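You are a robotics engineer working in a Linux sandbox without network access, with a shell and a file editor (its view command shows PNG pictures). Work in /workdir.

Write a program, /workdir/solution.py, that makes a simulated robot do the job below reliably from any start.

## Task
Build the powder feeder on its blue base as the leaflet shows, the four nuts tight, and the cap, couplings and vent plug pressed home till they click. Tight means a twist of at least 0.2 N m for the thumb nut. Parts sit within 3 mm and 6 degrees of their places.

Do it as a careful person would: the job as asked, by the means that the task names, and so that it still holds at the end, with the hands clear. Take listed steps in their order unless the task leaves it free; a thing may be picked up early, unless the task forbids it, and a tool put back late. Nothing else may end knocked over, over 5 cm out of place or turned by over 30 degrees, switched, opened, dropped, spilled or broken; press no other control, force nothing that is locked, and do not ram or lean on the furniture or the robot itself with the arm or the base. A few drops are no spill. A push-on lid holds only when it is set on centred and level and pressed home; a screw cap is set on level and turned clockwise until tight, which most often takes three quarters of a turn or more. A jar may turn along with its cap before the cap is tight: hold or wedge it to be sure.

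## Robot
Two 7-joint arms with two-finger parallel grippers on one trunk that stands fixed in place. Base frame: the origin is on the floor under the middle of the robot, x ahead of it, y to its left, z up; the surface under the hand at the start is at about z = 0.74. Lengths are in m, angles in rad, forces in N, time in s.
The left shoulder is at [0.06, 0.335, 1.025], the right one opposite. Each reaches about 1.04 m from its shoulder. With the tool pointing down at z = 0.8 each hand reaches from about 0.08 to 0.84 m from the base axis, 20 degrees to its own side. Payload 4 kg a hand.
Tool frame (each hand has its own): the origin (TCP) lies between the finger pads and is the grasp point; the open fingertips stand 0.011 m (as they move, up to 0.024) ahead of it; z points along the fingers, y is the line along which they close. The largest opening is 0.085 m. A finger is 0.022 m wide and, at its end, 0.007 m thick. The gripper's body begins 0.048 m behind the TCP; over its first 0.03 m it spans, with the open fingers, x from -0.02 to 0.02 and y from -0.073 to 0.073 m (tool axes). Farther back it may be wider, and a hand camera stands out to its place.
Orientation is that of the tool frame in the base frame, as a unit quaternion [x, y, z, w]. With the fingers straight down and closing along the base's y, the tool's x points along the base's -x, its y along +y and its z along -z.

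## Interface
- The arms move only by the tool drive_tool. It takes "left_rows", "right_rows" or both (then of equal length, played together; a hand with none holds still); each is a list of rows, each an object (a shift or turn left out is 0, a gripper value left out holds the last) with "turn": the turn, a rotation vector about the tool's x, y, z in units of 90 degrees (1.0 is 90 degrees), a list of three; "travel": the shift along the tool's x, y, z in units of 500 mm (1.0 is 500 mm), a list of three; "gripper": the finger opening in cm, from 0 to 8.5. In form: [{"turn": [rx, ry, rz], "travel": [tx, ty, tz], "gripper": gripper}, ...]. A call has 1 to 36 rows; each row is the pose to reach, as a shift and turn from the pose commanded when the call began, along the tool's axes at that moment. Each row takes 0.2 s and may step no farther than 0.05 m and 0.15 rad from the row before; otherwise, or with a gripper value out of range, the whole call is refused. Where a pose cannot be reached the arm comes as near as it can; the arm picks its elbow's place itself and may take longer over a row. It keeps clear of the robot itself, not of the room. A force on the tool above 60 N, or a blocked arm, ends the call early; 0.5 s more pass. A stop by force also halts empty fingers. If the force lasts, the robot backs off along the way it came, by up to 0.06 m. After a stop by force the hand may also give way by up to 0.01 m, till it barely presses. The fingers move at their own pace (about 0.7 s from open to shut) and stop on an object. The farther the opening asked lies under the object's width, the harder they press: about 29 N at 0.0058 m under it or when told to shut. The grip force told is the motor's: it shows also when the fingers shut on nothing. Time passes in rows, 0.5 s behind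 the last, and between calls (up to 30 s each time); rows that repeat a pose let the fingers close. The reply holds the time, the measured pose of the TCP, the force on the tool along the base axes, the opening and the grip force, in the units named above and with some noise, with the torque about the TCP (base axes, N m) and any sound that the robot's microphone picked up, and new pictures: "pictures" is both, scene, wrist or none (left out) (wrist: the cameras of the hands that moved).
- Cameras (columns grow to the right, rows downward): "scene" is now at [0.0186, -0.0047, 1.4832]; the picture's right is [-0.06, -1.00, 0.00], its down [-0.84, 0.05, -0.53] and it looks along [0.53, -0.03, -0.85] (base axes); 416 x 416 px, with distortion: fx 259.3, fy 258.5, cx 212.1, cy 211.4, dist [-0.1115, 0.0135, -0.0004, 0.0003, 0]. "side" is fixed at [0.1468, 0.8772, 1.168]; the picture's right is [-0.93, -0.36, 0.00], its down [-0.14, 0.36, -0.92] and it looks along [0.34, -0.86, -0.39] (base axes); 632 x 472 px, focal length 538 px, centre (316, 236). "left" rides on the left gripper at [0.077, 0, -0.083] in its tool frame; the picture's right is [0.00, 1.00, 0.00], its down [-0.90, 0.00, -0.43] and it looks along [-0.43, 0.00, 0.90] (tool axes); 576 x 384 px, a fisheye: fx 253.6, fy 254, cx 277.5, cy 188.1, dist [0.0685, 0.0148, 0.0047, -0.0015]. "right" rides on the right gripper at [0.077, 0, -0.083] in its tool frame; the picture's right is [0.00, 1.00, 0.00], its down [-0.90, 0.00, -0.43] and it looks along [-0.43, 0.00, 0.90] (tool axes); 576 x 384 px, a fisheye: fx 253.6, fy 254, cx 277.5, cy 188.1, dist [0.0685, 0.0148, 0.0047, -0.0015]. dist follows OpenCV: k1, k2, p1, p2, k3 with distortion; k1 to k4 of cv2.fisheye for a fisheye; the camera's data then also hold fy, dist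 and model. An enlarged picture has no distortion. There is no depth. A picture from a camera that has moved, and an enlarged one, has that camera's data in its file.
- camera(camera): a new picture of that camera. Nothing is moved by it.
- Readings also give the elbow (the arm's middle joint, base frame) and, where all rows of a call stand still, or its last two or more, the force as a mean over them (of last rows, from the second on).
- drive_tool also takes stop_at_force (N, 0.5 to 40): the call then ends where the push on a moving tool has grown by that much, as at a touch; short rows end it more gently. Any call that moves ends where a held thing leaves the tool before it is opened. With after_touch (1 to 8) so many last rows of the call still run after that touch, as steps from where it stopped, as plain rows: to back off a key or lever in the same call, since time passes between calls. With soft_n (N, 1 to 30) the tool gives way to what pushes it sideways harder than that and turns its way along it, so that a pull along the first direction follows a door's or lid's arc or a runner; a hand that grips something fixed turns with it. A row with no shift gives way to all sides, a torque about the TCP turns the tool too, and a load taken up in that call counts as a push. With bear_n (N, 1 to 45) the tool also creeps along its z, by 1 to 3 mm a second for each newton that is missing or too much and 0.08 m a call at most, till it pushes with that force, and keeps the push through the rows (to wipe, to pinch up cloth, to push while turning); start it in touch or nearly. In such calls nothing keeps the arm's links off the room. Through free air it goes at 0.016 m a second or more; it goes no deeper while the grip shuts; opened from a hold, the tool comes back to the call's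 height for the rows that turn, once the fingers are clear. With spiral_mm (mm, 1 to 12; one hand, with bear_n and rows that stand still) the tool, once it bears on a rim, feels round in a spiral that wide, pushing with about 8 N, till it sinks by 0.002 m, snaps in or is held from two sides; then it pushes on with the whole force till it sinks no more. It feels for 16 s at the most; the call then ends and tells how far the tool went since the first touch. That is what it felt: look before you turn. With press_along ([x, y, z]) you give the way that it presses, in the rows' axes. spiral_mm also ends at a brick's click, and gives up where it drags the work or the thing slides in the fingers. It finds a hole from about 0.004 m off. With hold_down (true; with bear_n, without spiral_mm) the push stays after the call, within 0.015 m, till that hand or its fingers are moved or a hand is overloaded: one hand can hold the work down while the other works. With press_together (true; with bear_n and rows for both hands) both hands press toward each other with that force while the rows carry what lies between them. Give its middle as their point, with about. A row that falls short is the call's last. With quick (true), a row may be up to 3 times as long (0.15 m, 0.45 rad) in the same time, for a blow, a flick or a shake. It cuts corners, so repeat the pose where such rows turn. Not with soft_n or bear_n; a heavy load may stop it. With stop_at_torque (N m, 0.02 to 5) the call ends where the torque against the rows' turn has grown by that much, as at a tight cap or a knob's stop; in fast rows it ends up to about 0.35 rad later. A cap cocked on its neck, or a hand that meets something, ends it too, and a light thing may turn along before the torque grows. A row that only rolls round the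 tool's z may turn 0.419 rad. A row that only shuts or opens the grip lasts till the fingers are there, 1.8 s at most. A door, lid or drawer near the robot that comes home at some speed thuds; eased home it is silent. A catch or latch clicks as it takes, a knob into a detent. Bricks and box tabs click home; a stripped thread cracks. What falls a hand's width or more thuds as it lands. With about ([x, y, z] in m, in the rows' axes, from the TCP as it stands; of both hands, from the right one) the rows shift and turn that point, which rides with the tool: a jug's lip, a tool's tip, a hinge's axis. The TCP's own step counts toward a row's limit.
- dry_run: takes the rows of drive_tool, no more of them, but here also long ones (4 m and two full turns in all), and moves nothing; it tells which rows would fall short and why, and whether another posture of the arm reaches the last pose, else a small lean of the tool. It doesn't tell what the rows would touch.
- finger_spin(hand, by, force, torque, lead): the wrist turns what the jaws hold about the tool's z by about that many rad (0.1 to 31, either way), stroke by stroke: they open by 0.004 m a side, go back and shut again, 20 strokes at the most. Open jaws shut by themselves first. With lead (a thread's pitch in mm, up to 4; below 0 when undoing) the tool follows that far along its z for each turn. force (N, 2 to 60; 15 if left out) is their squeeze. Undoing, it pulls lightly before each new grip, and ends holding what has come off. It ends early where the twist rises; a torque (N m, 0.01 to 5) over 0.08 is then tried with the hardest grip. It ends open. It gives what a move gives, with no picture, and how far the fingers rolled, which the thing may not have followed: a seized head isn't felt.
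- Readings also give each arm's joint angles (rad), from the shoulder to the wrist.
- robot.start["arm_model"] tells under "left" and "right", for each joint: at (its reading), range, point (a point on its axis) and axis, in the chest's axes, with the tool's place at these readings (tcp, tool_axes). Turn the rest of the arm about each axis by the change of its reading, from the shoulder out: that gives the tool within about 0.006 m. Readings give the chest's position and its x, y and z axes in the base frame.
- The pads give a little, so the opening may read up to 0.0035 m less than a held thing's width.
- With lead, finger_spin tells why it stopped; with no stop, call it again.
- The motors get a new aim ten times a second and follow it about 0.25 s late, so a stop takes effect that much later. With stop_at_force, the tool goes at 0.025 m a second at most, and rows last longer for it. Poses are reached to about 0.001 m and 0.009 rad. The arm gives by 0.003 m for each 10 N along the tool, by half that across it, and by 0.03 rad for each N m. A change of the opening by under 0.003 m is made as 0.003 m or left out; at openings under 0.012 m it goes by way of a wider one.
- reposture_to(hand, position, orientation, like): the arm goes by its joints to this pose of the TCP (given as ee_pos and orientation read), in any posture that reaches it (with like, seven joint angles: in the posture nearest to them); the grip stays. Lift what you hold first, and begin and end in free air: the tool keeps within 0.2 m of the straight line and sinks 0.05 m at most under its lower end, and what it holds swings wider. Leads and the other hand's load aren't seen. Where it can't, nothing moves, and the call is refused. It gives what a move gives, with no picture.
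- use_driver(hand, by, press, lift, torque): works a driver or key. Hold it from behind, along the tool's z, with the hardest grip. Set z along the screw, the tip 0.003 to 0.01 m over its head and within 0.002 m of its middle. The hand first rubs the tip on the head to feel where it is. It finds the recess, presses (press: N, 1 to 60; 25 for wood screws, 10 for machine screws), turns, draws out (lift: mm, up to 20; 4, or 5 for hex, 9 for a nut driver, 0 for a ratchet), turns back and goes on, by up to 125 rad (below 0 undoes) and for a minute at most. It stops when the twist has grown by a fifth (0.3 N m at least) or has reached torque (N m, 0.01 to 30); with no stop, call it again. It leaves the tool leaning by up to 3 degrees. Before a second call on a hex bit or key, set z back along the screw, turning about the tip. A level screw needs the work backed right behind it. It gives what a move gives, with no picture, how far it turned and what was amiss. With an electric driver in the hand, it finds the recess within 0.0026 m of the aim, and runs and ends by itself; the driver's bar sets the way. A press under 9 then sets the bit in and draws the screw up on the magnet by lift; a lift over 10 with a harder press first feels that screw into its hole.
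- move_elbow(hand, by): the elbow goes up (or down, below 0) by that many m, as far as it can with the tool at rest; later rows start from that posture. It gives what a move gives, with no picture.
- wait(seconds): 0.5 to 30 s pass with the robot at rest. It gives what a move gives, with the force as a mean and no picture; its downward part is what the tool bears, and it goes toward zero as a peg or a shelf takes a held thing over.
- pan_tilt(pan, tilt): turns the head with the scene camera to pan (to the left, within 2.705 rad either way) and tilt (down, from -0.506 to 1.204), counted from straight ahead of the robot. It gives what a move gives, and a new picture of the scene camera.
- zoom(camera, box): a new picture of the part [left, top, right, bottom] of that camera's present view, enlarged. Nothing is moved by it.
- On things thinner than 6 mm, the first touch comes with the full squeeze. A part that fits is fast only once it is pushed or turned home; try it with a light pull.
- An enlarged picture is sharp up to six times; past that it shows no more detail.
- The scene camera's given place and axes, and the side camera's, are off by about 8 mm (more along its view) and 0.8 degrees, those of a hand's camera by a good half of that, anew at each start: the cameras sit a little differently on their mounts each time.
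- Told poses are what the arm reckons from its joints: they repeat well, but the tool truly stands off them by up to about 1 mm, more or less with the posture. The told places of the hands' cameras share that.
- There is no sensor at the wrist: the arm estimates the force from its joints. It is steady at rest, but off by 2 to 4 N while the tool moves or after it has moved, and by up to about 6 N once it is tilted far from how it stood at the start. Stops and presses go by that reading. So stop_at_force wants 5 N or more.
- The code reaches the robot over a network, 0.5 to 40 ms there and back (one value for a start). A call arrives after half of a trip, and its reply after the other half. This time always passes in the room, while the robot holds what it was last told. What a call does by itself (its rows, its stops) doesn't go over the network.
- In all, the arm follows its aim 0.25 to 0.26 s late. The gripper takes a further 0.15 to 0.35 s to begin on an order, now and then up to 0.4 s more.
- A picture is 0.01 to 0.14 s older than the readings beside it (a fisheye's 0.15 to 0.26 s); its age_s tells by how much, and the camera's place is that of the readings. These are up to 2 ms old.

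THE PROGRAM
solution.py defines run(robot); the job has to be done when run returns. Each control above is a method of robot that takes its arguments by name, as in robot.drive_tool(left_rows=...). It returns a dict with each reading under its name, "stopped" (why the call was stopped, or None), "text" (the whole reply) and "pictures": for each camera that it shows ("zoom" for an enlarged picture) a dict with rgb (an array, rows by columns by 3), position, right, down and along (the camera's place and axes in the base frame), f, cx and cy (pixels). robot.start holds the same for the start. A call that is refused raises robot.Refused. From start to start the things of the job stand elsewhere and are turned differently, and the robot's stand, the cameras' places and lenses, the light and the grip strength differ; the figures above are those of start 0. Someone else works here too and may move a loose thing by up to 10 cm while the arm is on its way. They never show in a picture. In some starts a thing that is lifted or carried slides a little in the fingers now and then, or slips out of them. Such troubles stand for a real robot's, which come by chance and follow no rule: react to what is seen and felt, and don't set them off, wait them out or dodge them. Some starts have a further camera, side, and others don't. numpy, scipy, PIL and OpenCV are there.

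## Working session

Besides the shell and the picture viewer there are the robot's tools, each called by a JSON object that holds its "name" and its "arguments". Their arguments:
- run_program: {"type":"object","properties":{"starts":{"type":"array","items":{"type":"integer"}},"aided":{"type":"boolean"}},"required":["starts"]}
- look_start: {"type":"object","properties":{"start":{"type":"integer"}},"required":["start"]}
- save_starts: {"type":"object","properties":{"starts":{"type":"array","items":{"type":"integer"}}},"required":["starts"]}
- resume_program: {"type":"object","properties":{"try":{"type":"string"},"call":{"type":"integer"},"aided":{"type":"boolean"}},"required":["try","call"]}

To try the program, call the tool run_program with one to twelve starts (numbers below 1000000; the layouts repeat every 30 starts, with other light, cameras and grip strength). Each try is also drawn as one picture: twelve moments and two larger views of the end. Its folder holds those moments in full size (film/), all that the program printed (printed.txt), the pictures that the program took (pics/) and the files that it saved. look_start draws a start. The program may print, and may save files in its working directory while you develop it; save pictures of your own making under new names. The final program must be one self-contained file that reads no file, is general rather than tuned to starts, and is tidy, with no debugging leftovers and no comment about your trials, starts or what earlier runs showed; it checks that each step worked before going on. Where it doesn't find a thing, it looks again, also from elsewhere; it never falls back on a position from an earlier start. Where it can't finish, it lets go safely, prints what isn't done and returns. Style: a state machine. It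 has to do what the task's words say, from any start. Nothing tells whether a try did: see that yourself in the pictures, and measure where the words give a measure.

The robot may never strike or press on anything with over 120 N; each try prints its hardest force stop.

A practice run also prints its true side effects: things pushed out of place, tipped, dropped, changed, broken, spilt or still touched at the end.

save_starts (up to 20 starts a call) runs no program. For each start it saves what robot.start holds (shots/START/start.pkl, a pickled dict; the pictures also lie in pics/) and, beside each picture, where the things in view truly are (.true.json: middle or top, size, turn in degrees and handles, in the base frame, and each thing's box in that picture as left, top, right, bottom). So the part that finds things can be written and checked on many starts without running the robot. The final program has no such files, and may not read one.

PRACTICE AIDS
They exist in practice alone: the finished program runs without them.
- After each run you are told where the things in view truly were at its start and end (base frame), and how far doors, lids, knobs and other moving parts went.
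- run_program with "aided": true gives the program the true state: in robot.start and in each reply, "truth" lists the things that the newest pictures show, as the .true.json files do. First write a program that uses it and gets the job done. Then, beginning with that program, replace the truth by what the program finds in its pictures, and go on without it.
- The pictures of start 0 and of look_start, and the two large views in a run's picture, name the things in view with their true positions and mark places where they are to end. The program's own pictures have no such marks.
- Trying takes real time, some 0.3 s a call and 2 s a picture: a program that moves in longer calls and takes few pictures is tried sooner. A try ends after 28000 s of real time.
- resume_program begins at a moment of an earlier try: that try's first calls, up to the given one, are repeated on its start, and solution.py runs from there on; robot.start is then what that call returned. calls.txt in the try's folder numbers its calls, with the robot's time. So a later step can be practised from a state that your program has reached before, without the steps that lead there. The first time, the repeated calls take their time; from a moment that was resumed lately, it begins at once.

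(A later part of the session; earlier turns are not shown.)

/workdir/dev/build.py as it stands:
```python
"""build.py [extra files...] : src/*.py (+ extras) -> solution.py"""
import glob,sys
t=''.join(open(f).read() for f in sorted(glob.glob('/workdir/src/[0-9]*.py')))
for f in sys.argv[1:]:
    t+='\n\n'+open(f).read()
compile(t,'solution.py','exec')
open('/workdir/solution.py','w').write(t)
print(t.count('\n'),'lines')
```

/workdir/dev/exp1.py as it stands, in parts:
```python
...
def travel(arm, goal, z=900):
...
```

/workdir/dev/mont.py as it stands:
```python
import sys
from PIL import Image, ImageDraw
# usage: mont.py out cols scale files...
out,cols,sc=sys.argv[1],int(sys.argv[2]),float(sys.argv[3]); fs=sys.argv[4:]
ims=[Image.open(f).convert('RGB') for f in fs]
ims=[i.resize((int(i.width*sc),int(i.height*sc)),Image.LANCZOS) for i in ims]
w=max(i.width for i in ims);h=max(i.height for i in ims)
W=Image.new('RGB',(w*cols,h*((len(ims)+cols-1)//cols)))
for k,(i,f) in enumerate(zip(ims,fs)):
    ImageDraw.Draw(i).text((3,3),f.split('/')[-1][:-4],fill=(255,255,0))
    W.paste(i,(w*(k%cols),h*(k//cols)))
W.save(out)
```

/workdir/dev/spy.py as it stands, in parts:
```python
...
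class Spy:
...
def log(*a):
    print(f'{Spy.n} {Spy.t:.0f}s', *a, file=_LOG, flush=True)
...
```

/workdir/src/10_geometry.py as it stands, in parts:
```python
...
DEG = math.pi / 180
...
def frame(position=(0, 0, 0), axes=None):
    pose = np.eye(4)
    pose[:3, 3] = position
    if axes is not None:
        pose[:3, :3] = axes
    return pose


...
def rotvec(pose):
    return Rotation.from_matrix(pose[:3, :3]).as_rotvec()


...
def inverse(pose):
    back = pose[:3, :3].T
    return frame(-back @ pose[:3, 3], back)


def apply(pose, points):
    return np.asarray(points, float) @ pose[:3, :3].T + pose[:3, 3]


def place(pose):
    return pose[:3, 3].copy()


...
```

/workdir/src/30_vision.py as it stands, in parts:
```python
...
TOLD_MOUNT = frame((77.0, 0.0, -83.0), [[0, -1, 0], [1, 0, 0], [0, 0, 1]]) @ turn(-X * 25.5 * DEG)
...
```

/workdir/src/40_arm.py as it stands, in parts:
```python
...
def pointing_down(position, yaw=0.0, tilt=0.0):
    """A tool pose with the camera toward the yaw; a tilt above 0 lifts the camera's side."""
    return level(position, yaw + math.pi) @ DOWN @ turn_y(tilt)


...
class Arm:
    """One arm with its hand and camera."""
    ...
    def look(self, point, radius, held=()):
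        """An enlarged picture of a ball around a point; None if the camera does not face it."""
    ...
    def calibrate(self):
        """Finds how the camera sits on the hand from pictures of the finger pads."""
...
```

```bash
cd /workdir; d=$(ls -d runs/* | tail -1); echo $d; grep -v "drive . n[0-9]*  .*\] $\|travel\|gap" $d/log.txt | sed 's/the commanded pose now.*//' | cut -c1-250
```

```text
runs/014_start0
6 186s    roll -2.35 torque [-80. -90.  50.] [-0.58  1.2  -1.29  1.67  1.22  1.28  2.35]
9 190s nut at [-1.   -0.92  9.36] 0.23707046278214416 tool [ 1.2  -0.45 34.7 ]
11 197s   drive r n14 {'stop_at_torque': 0.1} [ 349.4 -157.7  864.6] F [-1.2 -0.1  1. ] w20.0 g0 j [ 2.16  1.21 -1.8 ] 
11 197s    roll 1.80 torque [ 110. -200.  -20.] [ 1.48  0.87  1.57  2.16 -0.96  1.21 -1.8 ]
13 202s    roll -0.70 torque [   0. -150.   40.] [-0.34  0.9  -1.46  2.1   1.    1.17  0.7 ]
16 204s nut at [-1.   -0.49 10.59] 0.08438892355158742 tool [-0.5  -0.45 35.2 ]
18 210s   drive r n14 {'stop_at_torque': 0.1} [ 349.2 -157.1  867.7] F [0.4 0.3 1.6] w20.0 g0 j [ 2.15  1.67 -2.61] 
18 210s    roll 2.61 torque [-140.  -80.  -10.] [ 1.44  1.26  1.93  2.15 -1.11  1.67 -2.61]
20 216s    roll -0.43 torque [-130. -150.  -10.] [-0.35  0.91 -1.49  2.1   1.01  1.19  0.43]
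23 217s nut at [-0.51 -0.5   6.89] 0.09191933204283079 tool [-0.5   0.85 37.1 ]
25 221s   drive r n14 {'stop_at_torque': 0.1} [ 349.3 -155.8  869.1] F [-0.6 -0.3 -0.1] w20.0 g0 j [ 2.11  0.7  -0.36] stopped in row 5 (right hand): the torque grew by the amount asked; the commanded pose is now the measured one
25 221s    roll 0.36 torque [  20. -160.  110.] [ 0.25  0.37 -0.38  2.11  0.22  0.7  -0.36]
27 225s   drive r n7  [ 229.9 -240.3  856.4] F [-1.4  0.3  0.6] w20.0 g0 j [ 2.53  0.5  -0.65] right hand out of reach, approached as far as the arm can: row 7 (row 7: joint 4 at its end (1 is at the shoulder); short by 0.016 m and 0.0 rad)
28 226s   drive r n1  [ 230.1 -240.2  853.8] F [-0.4 -1.   1.4] w20.0 g0 j [ 2.53  0.5  -0.83] right hand out of reach, approached as far as the arm can: row 1 (row 1: joint 4 at its end (1 is at the shoulder); short by 0.013 m and 0.0 rad)
30 227s nut top [ 306.94 -239.97  740.85] z-axis[0. 0.] yaw 0.0 0.8503961367038156
33 229s nut obl [ 306.84 -239.96  740.31] z-axis[0. 0.] yaw 0.0 0.8653626910010933
33 229s nut both [ 306.95 -239.97  740.49] z-axis[0. 0.] yaw 0.0 0.8376141604429403 0.8578260152677557
38 233s nut shut [ 306.8  -239.64  740.49] z-axis[0. 0.] yaw 0.0 0.8198216201972067 w 27.2
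38 233s held [-0.79 -0.01 27.35]
41 235s nut in hand: free [ 0.19 -0.06 -0.01] [ 0.21 -0.65  0.  ] 0.7980049385188024 tight [ 0.14 -0.02  0.02] [ 0.01 -0.55 -0.  ] 0.8020771611844938
44 238s nut recv top [ 397.91 -102.25  740.3 ] z-axis[0. 0.] yaw 3.2 0.6769370624739064
47 240s nut in hand: free [ 0.1  -0.01 -0.13] [ 0.07  0.02 -0.  ] 0.8133108963189396 tight [-0.03  0.01 -0.01] [-0.    0.13  0.  ] 0.8265062146485997
48 240s nut recv obl [ 397.43 -100.31  739.68] z-axis[0. 0.] yaw 2.4 0.5578894512575046
48 240s nut recv both [ 397.8  -101.31  740.41] z-axis[0. 0.] yaw 2.6 0.7116176056320769 0.28757911405051273
51 244s on [0.07 0.56 8.13]
53 250s    roll -2.38 torque [-100. -350.   40.] [-0.04  1.16 -1.49  1.62  1.16  1.48  2.38]
56 251s nut at [0.85 0.4  7.7 ] 0.8324995221717945 tool [-0.48  0.21 34.19]
58 256s   drive r n14 {'stop_at_torque': 0.1} [448.8 -43.9 865.6] F [-0.3 -0.3  1.2] w27.6 g28 j [1.64 0.9  1.17] stopped in row 6 (right hand): the torque grew by the amount asked; the commanded pose is now the measured one
58 256s    roll -1.17 torque [ 100. -130.   60.] [ 0.57  0.61 -0.09  1.64  0.07  0.9   1.17]
60 258s    roll -1.03 torque [ 50. -80.  90.] [ 0.59  0.61 -0.05  1.64  0.04  0.9   1.03]
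62 260s    roll -1.03 torque [  90. -290.   60.] [ 0.59  0.61 -0.05  1.64  0.04  0.9   1.03]
63 266s   drive r n29 {'stop_at_torque': 0.3} [450.  -45.1 864.7] F [ 1.1 -0.6  0.2] w26.8 g29 j [ 1.66  0.93 -0.65] 
63 266s    roll 0.65 torque [-120. -310.  130.] [ 0.93  0.63  0.47  1.66 -0.34  0.93 -0.65]
65 267s nut at [ 0.53  0.09 -3.22] 0.4207233121409154 tool [ 0.   0.  32.1]
67 270s    roll -0.22 torque [-60. -60.  30.] [ 0.17  0.74 -0.77  1.62  0.58  1.02  0.22]
69 272s    roll -0.21 torque [ -70. -530.  -40.] [ 0.17  0.74 -0.76  1.62  0.58  1.02  0.21]
70 278s   drive r n29 {'stop_at_torque': 0.3} [449.1 -44.4 865.4] F [-1.6 -2.8  0.8] w26.8 g28 j [ 1.64  0.91 -1.44] 
70 278s    roll 1.44 torque [ -90. -210.  -10.] [ 0.48  0.62 -0.23  1.64  0.16  0.91 -1.44]
72 279s nut at [-0.94  0.97  4.19] 0.7635410015841265 tool [ 0.   0.  32.8]
73 280s END
```

```bash
cd /workdir && d=runs/014_start0; head -32 $d/log.txt | sed 's/the commanded pose now.*//' | cut -c1-330; sed -n '/ on \[/,$p' $d/log.txt | grep drive | cut -c1-250
```

```text
5 182s   drive r n1  [ 546.6 -300.6  788.8] F [-0.1 -1.3  2.5] w36.0 g0 j [ 1.68  0.78 -0.48] 
6 186s   drive r n9  [ 546.4 -300.1  788.9] F [-0.3  0.6  0.6] w36.0 g0 j [1.67 1.28 2.35] 
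6 186s    roll -2.35 torque [-80. -90.  50.] [-0.58  1.2  -1.29  1.67  1.22  1.28  2.35]
7 189s   drive r n6  [ 350.5 -157.7  867.2] F [-0.8 -0.3 -0.9] w36.0 g0 j [2.1  1.19 1.73] 
9 190s nut at [-1.   -0.92  9.36] 0.23707046278214416 tool [ 1.2  -0.45 34.7 ]
10 192s   drive r n1  [ 349.5 -157.6  867.2] F [-0.2  0.1  0.3] w20.0 g0 j [2.1  1.18 1.73] 
11 197s   drive r n14 {'stop_at_torque': 0.1} [ 349.4 -157.7  864.6] F [-1.2 -0.1  1. ] w20.0 g0 j [ 2.16  1.21 -1.8 ] 
11 197s    roll 1.80 torque [ 110. -200.  -20.] [ 1.48  0.87  1.57  2.16 -0.96  1.21 -1.8 ]
12 198s   drive r n1  [ 349.8 -157.7  864.7] F [-1.1  0.3  0.1] w36.0 g0 j [ 2.15  1.21 -1.8 ] 
13 202s   drive r n12  [ 350.  -157.8  865.2] F [-1.   0.2  0.1] w36.0 g0 j [2.1  1.17 0.7 ] 
13 202s    roll -0.70 torque [   0. -150.   40.] [-0.34  0.9  -1.46  2.1   1.    1.17  0.7 ]
14 203s   drive r n1  [ 348.9 -157.6  867.8] F [-1.4  0.1  0.6] w36.0 g0 j [2.1  1.17 0.69] 
16 204s nut at [-1.   -0.49 10.59] 0.08438892355158742 tool [-0.5  -0.45 35.2 ]
17 205s   drive r n1  [ 348.9 -157.8  867.7] F [-1.4  0.1  0.6] w20.0 g0 j [2.1  1.17 0.69] 
18 210s   drive r n14 {'stop_at_torque': 0.1} [ 349.2 -157.1  867.7] F [0.4 0.3 1.6] w20.0 g0 j [ 2.15  1.67 -2.61] 
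18 210s    roll 2.61 torque [-140.  -80.  -10.] [ 1.44  1.26  1.93  2.15 -1.11  1.67 -2.61]
19 211s   drive r n1  [ 348.9 -157.1  867.4] F [ 0.1 -0.1  1.2] w36.0 g0 j [ 2.15  1.67 -2.61] 
20 216s   drive r n14  [ 349.3 -158.   867.4] F [-0.3  0.7 -0.4] w36.0 g0 j [2.1  1.19 0.43] 
20 216s    roll -0.43 torque [-130. -150.  -10.] [-0.35  0.91 -1.49  2.1   1.01  1.19  0.43]
21 216s   drive r n1  [ 349.  -156.3  869.9] F [-1.  -1.2  1. ] w36.0 g0 j [2.09 1.2  0.43] 
23 217s nut at [-0.51 -0.5   6.89] 0.09191933204283079 tool [-0.5   0.85 37.1 ]
24 219s   drive r n1  [ 348.9 -156.4  869.6] F [-0.8 -1.3  0.9] w20.0 g0 j [2.09 1.2  0.43] 
25 221s   drive r n14 {'stop_at_torque': 0.1} [ 349.3 -155.8  869.1] F [-0.6 -0.3 -0.1] w20.0 g0 j [ 2.11  0.7  -0.36] stopped in row 5 (right hand): the torque grew by the amount asked; the commanded pose is now the measured one
25 221s    roll 0.36 torque [  20. -160.  110.] [ 0.25  0.37 -0.38  2.11  0.22  0.7  -0.36]
26 222s   drive r n2  [ 349.5 -156.2  919.2] F [-0.8  1.  -0.9] w20.0 g0 j [ 2.03  0.87 -0.29] 
27 225s   drive r n7  [ 229.9 -240.3  856.4] F [-1.4  0.3  0.6] w20.0 g0 j [ 2.53  0.5  -0.65] right hand out of reach, approached as far as the arm can: row 7 (row 7: joint 4 at its end (1 is at the shoulder); short by 0.016 m and 0.0 rad)
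28 226s   drive r n1  [ 230.1 -240.2  853.8] F [-0.4 -1.   1.4] w20.0 g0 j [ 2.53  0.5  -0.83] right hand out of reach, approached as far as the arm can: row 1 (row 1: joint 4 at its end (1 is at the shoulder); short by 0.013 m and 0.0 rad)
28 226s travel miss 14.3 pred [233.39   0.47   1.09] roll 0.829
30 227s nut top [ 306.94 -239.97  740.85] z-axis[0. 0.] yaw 0.0 0.8503961367038156
31 228s   drive r n3  [ 306.7 -240.1  803.4] F [-1.6 -0.9  1.5] w45.2 g0 j [ 2.4   0.39 -0.99] 
33 229s nut obl [ 306.84 -239.96  740.31] z-axis[0. 0.] yaw 0.0 0.8653626910010933
33 229s nut both [ 306.95 -239.97  740.49] z-axis[0. 0.] yaw 0.0 0.8376141604429403 0.8578260152677557
52 245s   drive r n1  [450.1 -44.4 867.9] F [-1.1 -1.   1.8] w36.4 g0 j [ 1.62  0.99 -1.08] 
53 250s   drive r n10  [450.7 -44.8 865.8] F [-1.7  0.4 -0.8] w36.4 g0 j [1.62 1.48 2.38] 
54 250s   drive r n1  [448.7 -44.7 866.9] F [-0.1  0.4 -0.9] w36.4 g0 j [1.62 1.47 2.37] 
57 253s   drive r n1  [449.2 -45.1 866.8] F [ 0.3  0.  -0.7] w27.6 g28 j [1.62 1.48 2.37] 
58 256s   drive r n14 {'stop_at_torque': 0.1} [448.8 -43.9 865.6] F [-0.3 -0.3  1.2] w27.6 g28 j [1.64 0.9  1.17] stopped in row 6 (right hand): the torque grew by the amount asked; the commanded pose is now the measured one
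59 257s   drive r n1  [448.7 -43.8 865.6] F [-0.6 -0.8  1.2] w36.4 g0 j [1.64 0.9  1.17] 
60 258s   drive r n1  [448.7 -43.7 865.4] F [-0.6 -0.6 -0.2] w36.4 g0 j [1.64 0.9  1.03] 
61 259s   drive r n1  [448.9 -43.6 865.6] F [-1.3 -0.6  0.8] w26.8 g29 j [1.64 0.9  1.03] 
62 260s   drive r n1  [448.9 -43.6 865.6] F [-1.2 -0.5  0.9] w26.8 g29 j [1.64 0.9  1.03] 
63 266s   drive r n29 {'stop_at_torque': 0.3} [450.  -45.1 864.7] F [ 1.1 -0.6  0.2] w26.8 g29 j [ 1.66  0.93 -0.65] 
66 268s   drive r n1  [448.8 -43.9 865.8] F [-1.4 -1.3 -0.1] w36.0 g0 j [ 1.66  0.94 -0.65] 
67 270s   drive r n5  [449.  -44.4 864.9] F [0.5 0.3 0.6] w36.0 g0 j [1.62 1.02 0.22] 
68 271s   drive r n1  [449.2 -44.3 866. ] F [-1.8 -0.3  0.7] w27.2 g29 j [1.62 1.02 0.21] 
69 272s   drive r n1  [449.2 -44.3 866. ] F [-1.7 -0.2  0.5] w27.2 g28 j [1.62 1.02 0.21] 
70 278s   drive r n29 {'stop_at_torque': 0.3} [449.1 -44.4 865.4] F [-1.6 -2.8  0.8] w26.8 g28 j [ 1.64  0.91 -1.44] 
73 280s   drive r n1  [449.3 -43.9 865.5] F [-1.  -0.2  1.6] w40.0 g0 j [ 1.64  0.9  -1.44] 
```

View /workdir/runs/014_start0/film.png

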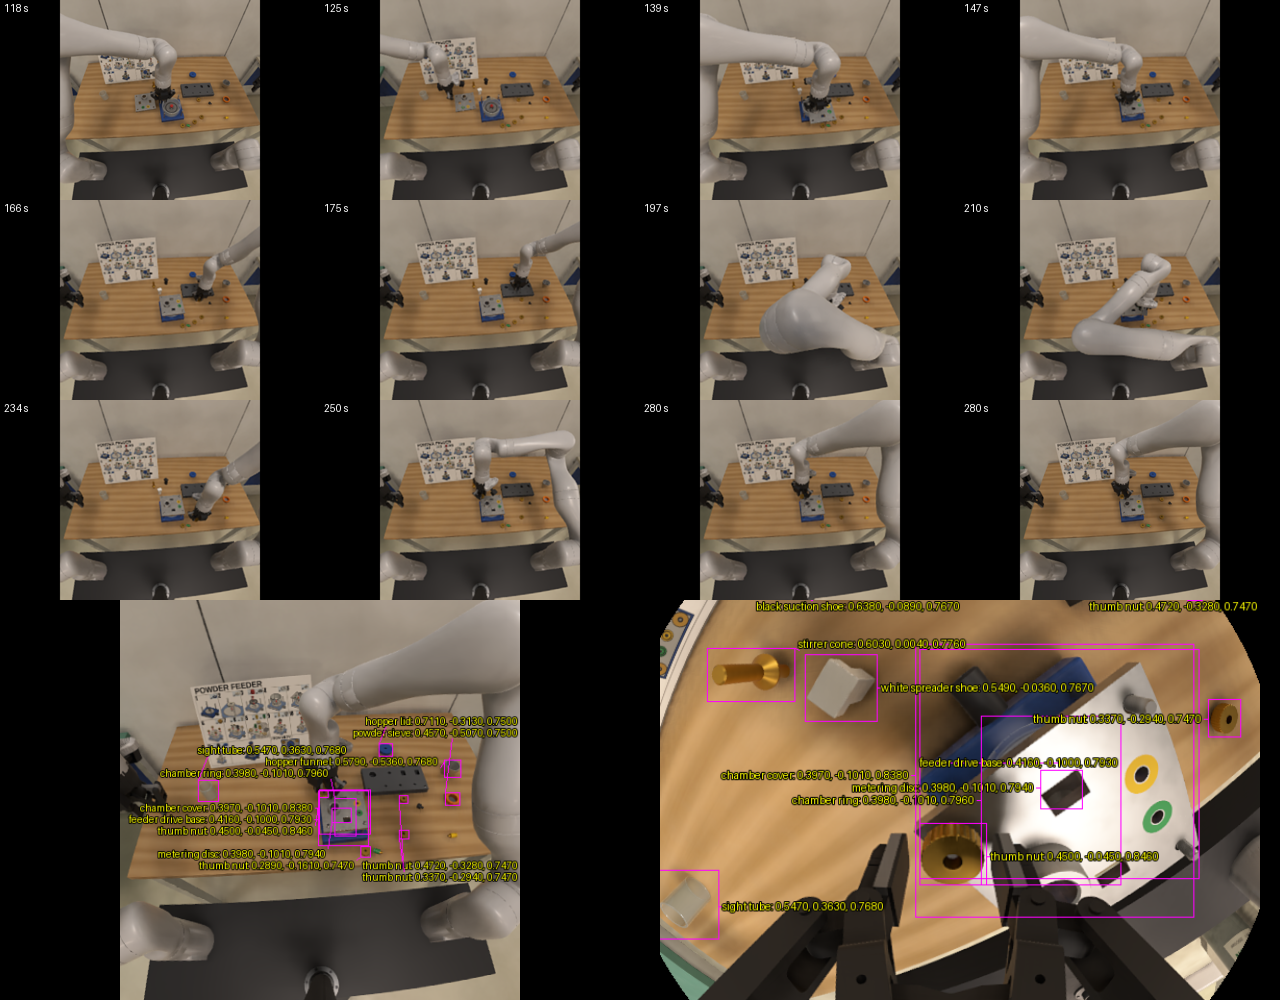

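```bash
cd /workdir
df -h /workdir | tail -1; du -sh runs; python - <<'E'
import pickle,numpy as np
for s in range(0,30,3):
    d=pickle.load(open(f'/workdir/shots/{s}/start.pkl','rb')); print(s,d['left_ee_pos'],d['right_ee_pos'],d['left_joint angles'][6],d['right_joint angles'][6],list(d['pictures']))
E
python dev/mont.py /tmp/m.png 6 0.72 $(for s in $(seq 0 29); do ls shots/$s/pics/*scene.png; done)
```

```text
/dev/vda        252G  1.9G   80G   3% /
347M	runs
0 [0.4429, 0.1238, 1.0408] [0.4531, -0.2992, 1.0563] 2.412 2.428 ['scene', 'right', 'left', 'side']
3 [0.4446, 0.1152, 1.0382] [0.4908, -0.3893, 1.084] 2.449 -2.571 ['scene', 'right', 'left', 'side']
6 [0.5364, 0.0871, 1.018] [0.4597, -0.3904, 1.0711] 2.487 -2.529 ['scene', 'right', 'left', 'side']
9 [0.4318, 0.1588, 1.0516] [0.5162, -0.1694, 0.9999] 2.566 2.47 ['scene', 'right', 'left', 'side']
12 [0.5153, 0.1734, 1.0148] [0.4923, -0.2312, 1.0187] 2.585 2.477 ['scene', 'right', 'left', 'side']
15 [0.4271, 0.1701, 1.0669] [0.4806, -0.2543, 1.0635] 2.585 2.412 ['scene', 'right', 'left', 'side']
18 [0.4448, 0.115, 1.0652] [0.4894, -0.3158, 0.9966] 2.459 2.498 ['scene', 'right', 'left', 'side']
21 [0.4483, 0.1038, 1.086] [0.4797, -0.2558, 1.0425] 2.482 2.482 ['scene', 'right', 'left', 'side']
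24 [0.5373, 0.0764, 1.0196] [0.4971, -0.3045, 1.0239] 2.452 2.615 ['scene', 'right', 'left', 'side']
27 [0.4944, 0.3177, 1.0012] [0.4486, -0.0998, 1.0795] 2.59 2.464 ['scene', 'right', 'left', 'side']
```

View /tmp/m.png

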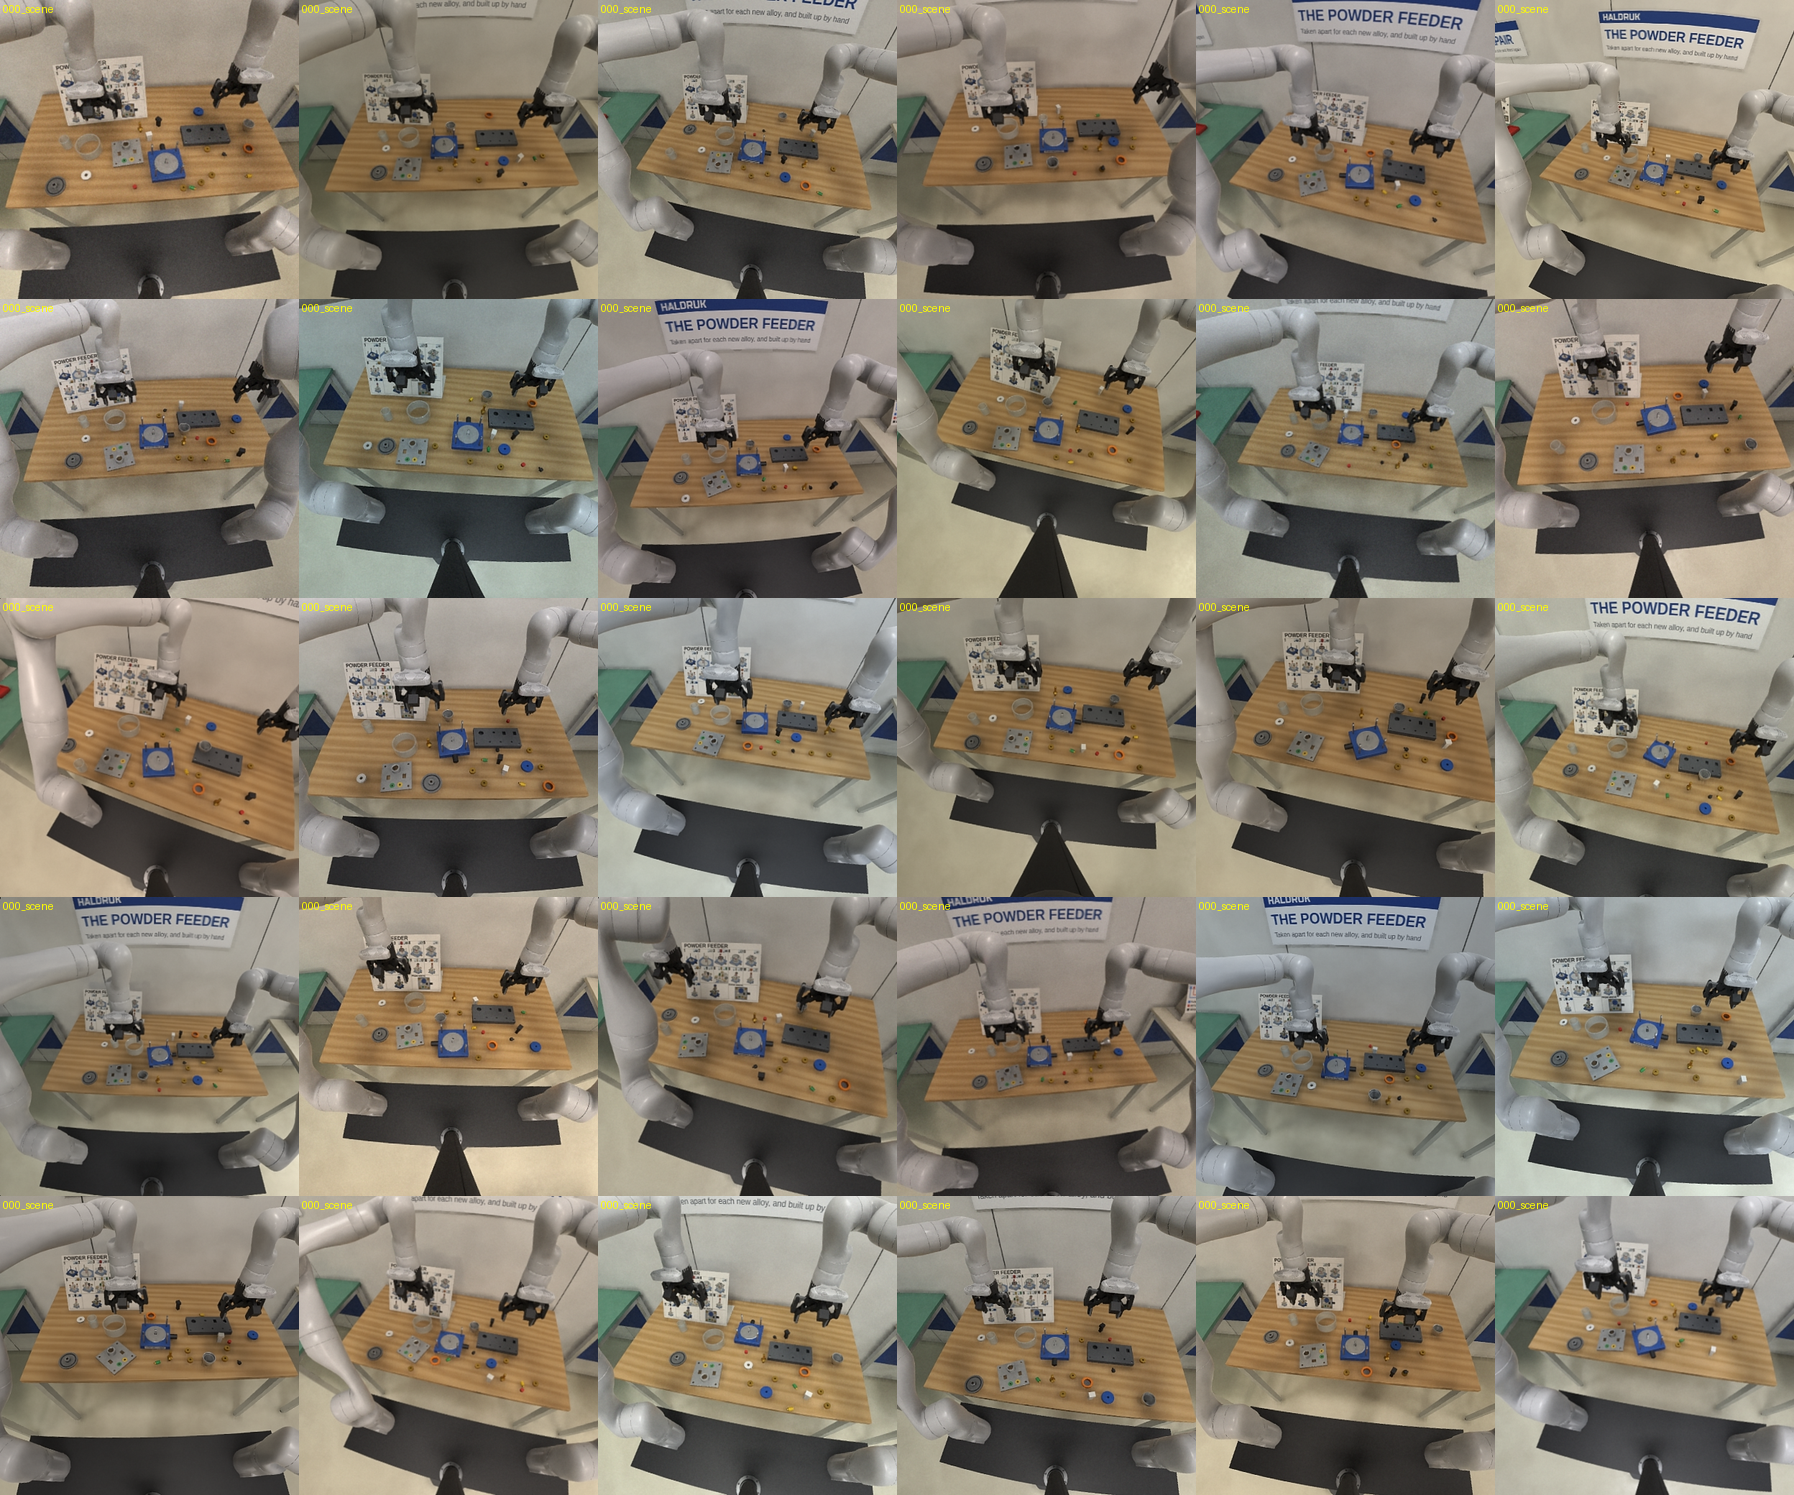

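```bash
cd /workdir && cat > dev/exp2_run.py <<'E'
def camera_at(eye, yaw, tilt):
    tool = pointing_down((0,0,0), yaw, tilt)
    return frame(np.array(eye, float) - apply(tool, place(TOLD_MOUNT))) @ tool
def run(robot):
    robot = Spy(robot)
    L, R = Arm(robot, 'left'), Arm(robot, 'right')
    out = {'views': [], 'calib': {}}
    for a in (L, R):
        s = a.calibrate(); out['calib'][a.side] = a.mount, s
        log('calib', s, place(a.mount), rotvec(a.mount @ inverse(TOLD_MOUNT))/DEG)
    park = lambda a: travel(a, pointing_down((330, a.outward*520, 1050), 0), z=1040)
    park(L)
    for a, ys in ((R, (-430, -140)), (L, (470, 160))):
        for x, y, tilt in ((400, ys[0], 0), (400, ys[1], 0), (690, ys[1], 35), (690, ys[0], 35)):
            travel(a, camera_at((x, y, 1130), 0, tilt*DEG), z=1000)
            for dx in ((-110, 70) if x < 500 else (-40, 140)):
                for dy in (-100, 100):
                    v = a.look(np.array([x+dx, y+dy, 740.]), 135)
                    if v is not None:
                        v.side = a.side; out['views'].append(v.__dict__ | {'riders': [], 'opening': a.opening})
        park(a)
    pickle.dump(out, open('survey.pkl', 'wb'))
    log('END')
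E
python dev/build.py dev/spy.py dev/exp1.py dev/exp2_run.py
```

```text
1009 lines
```

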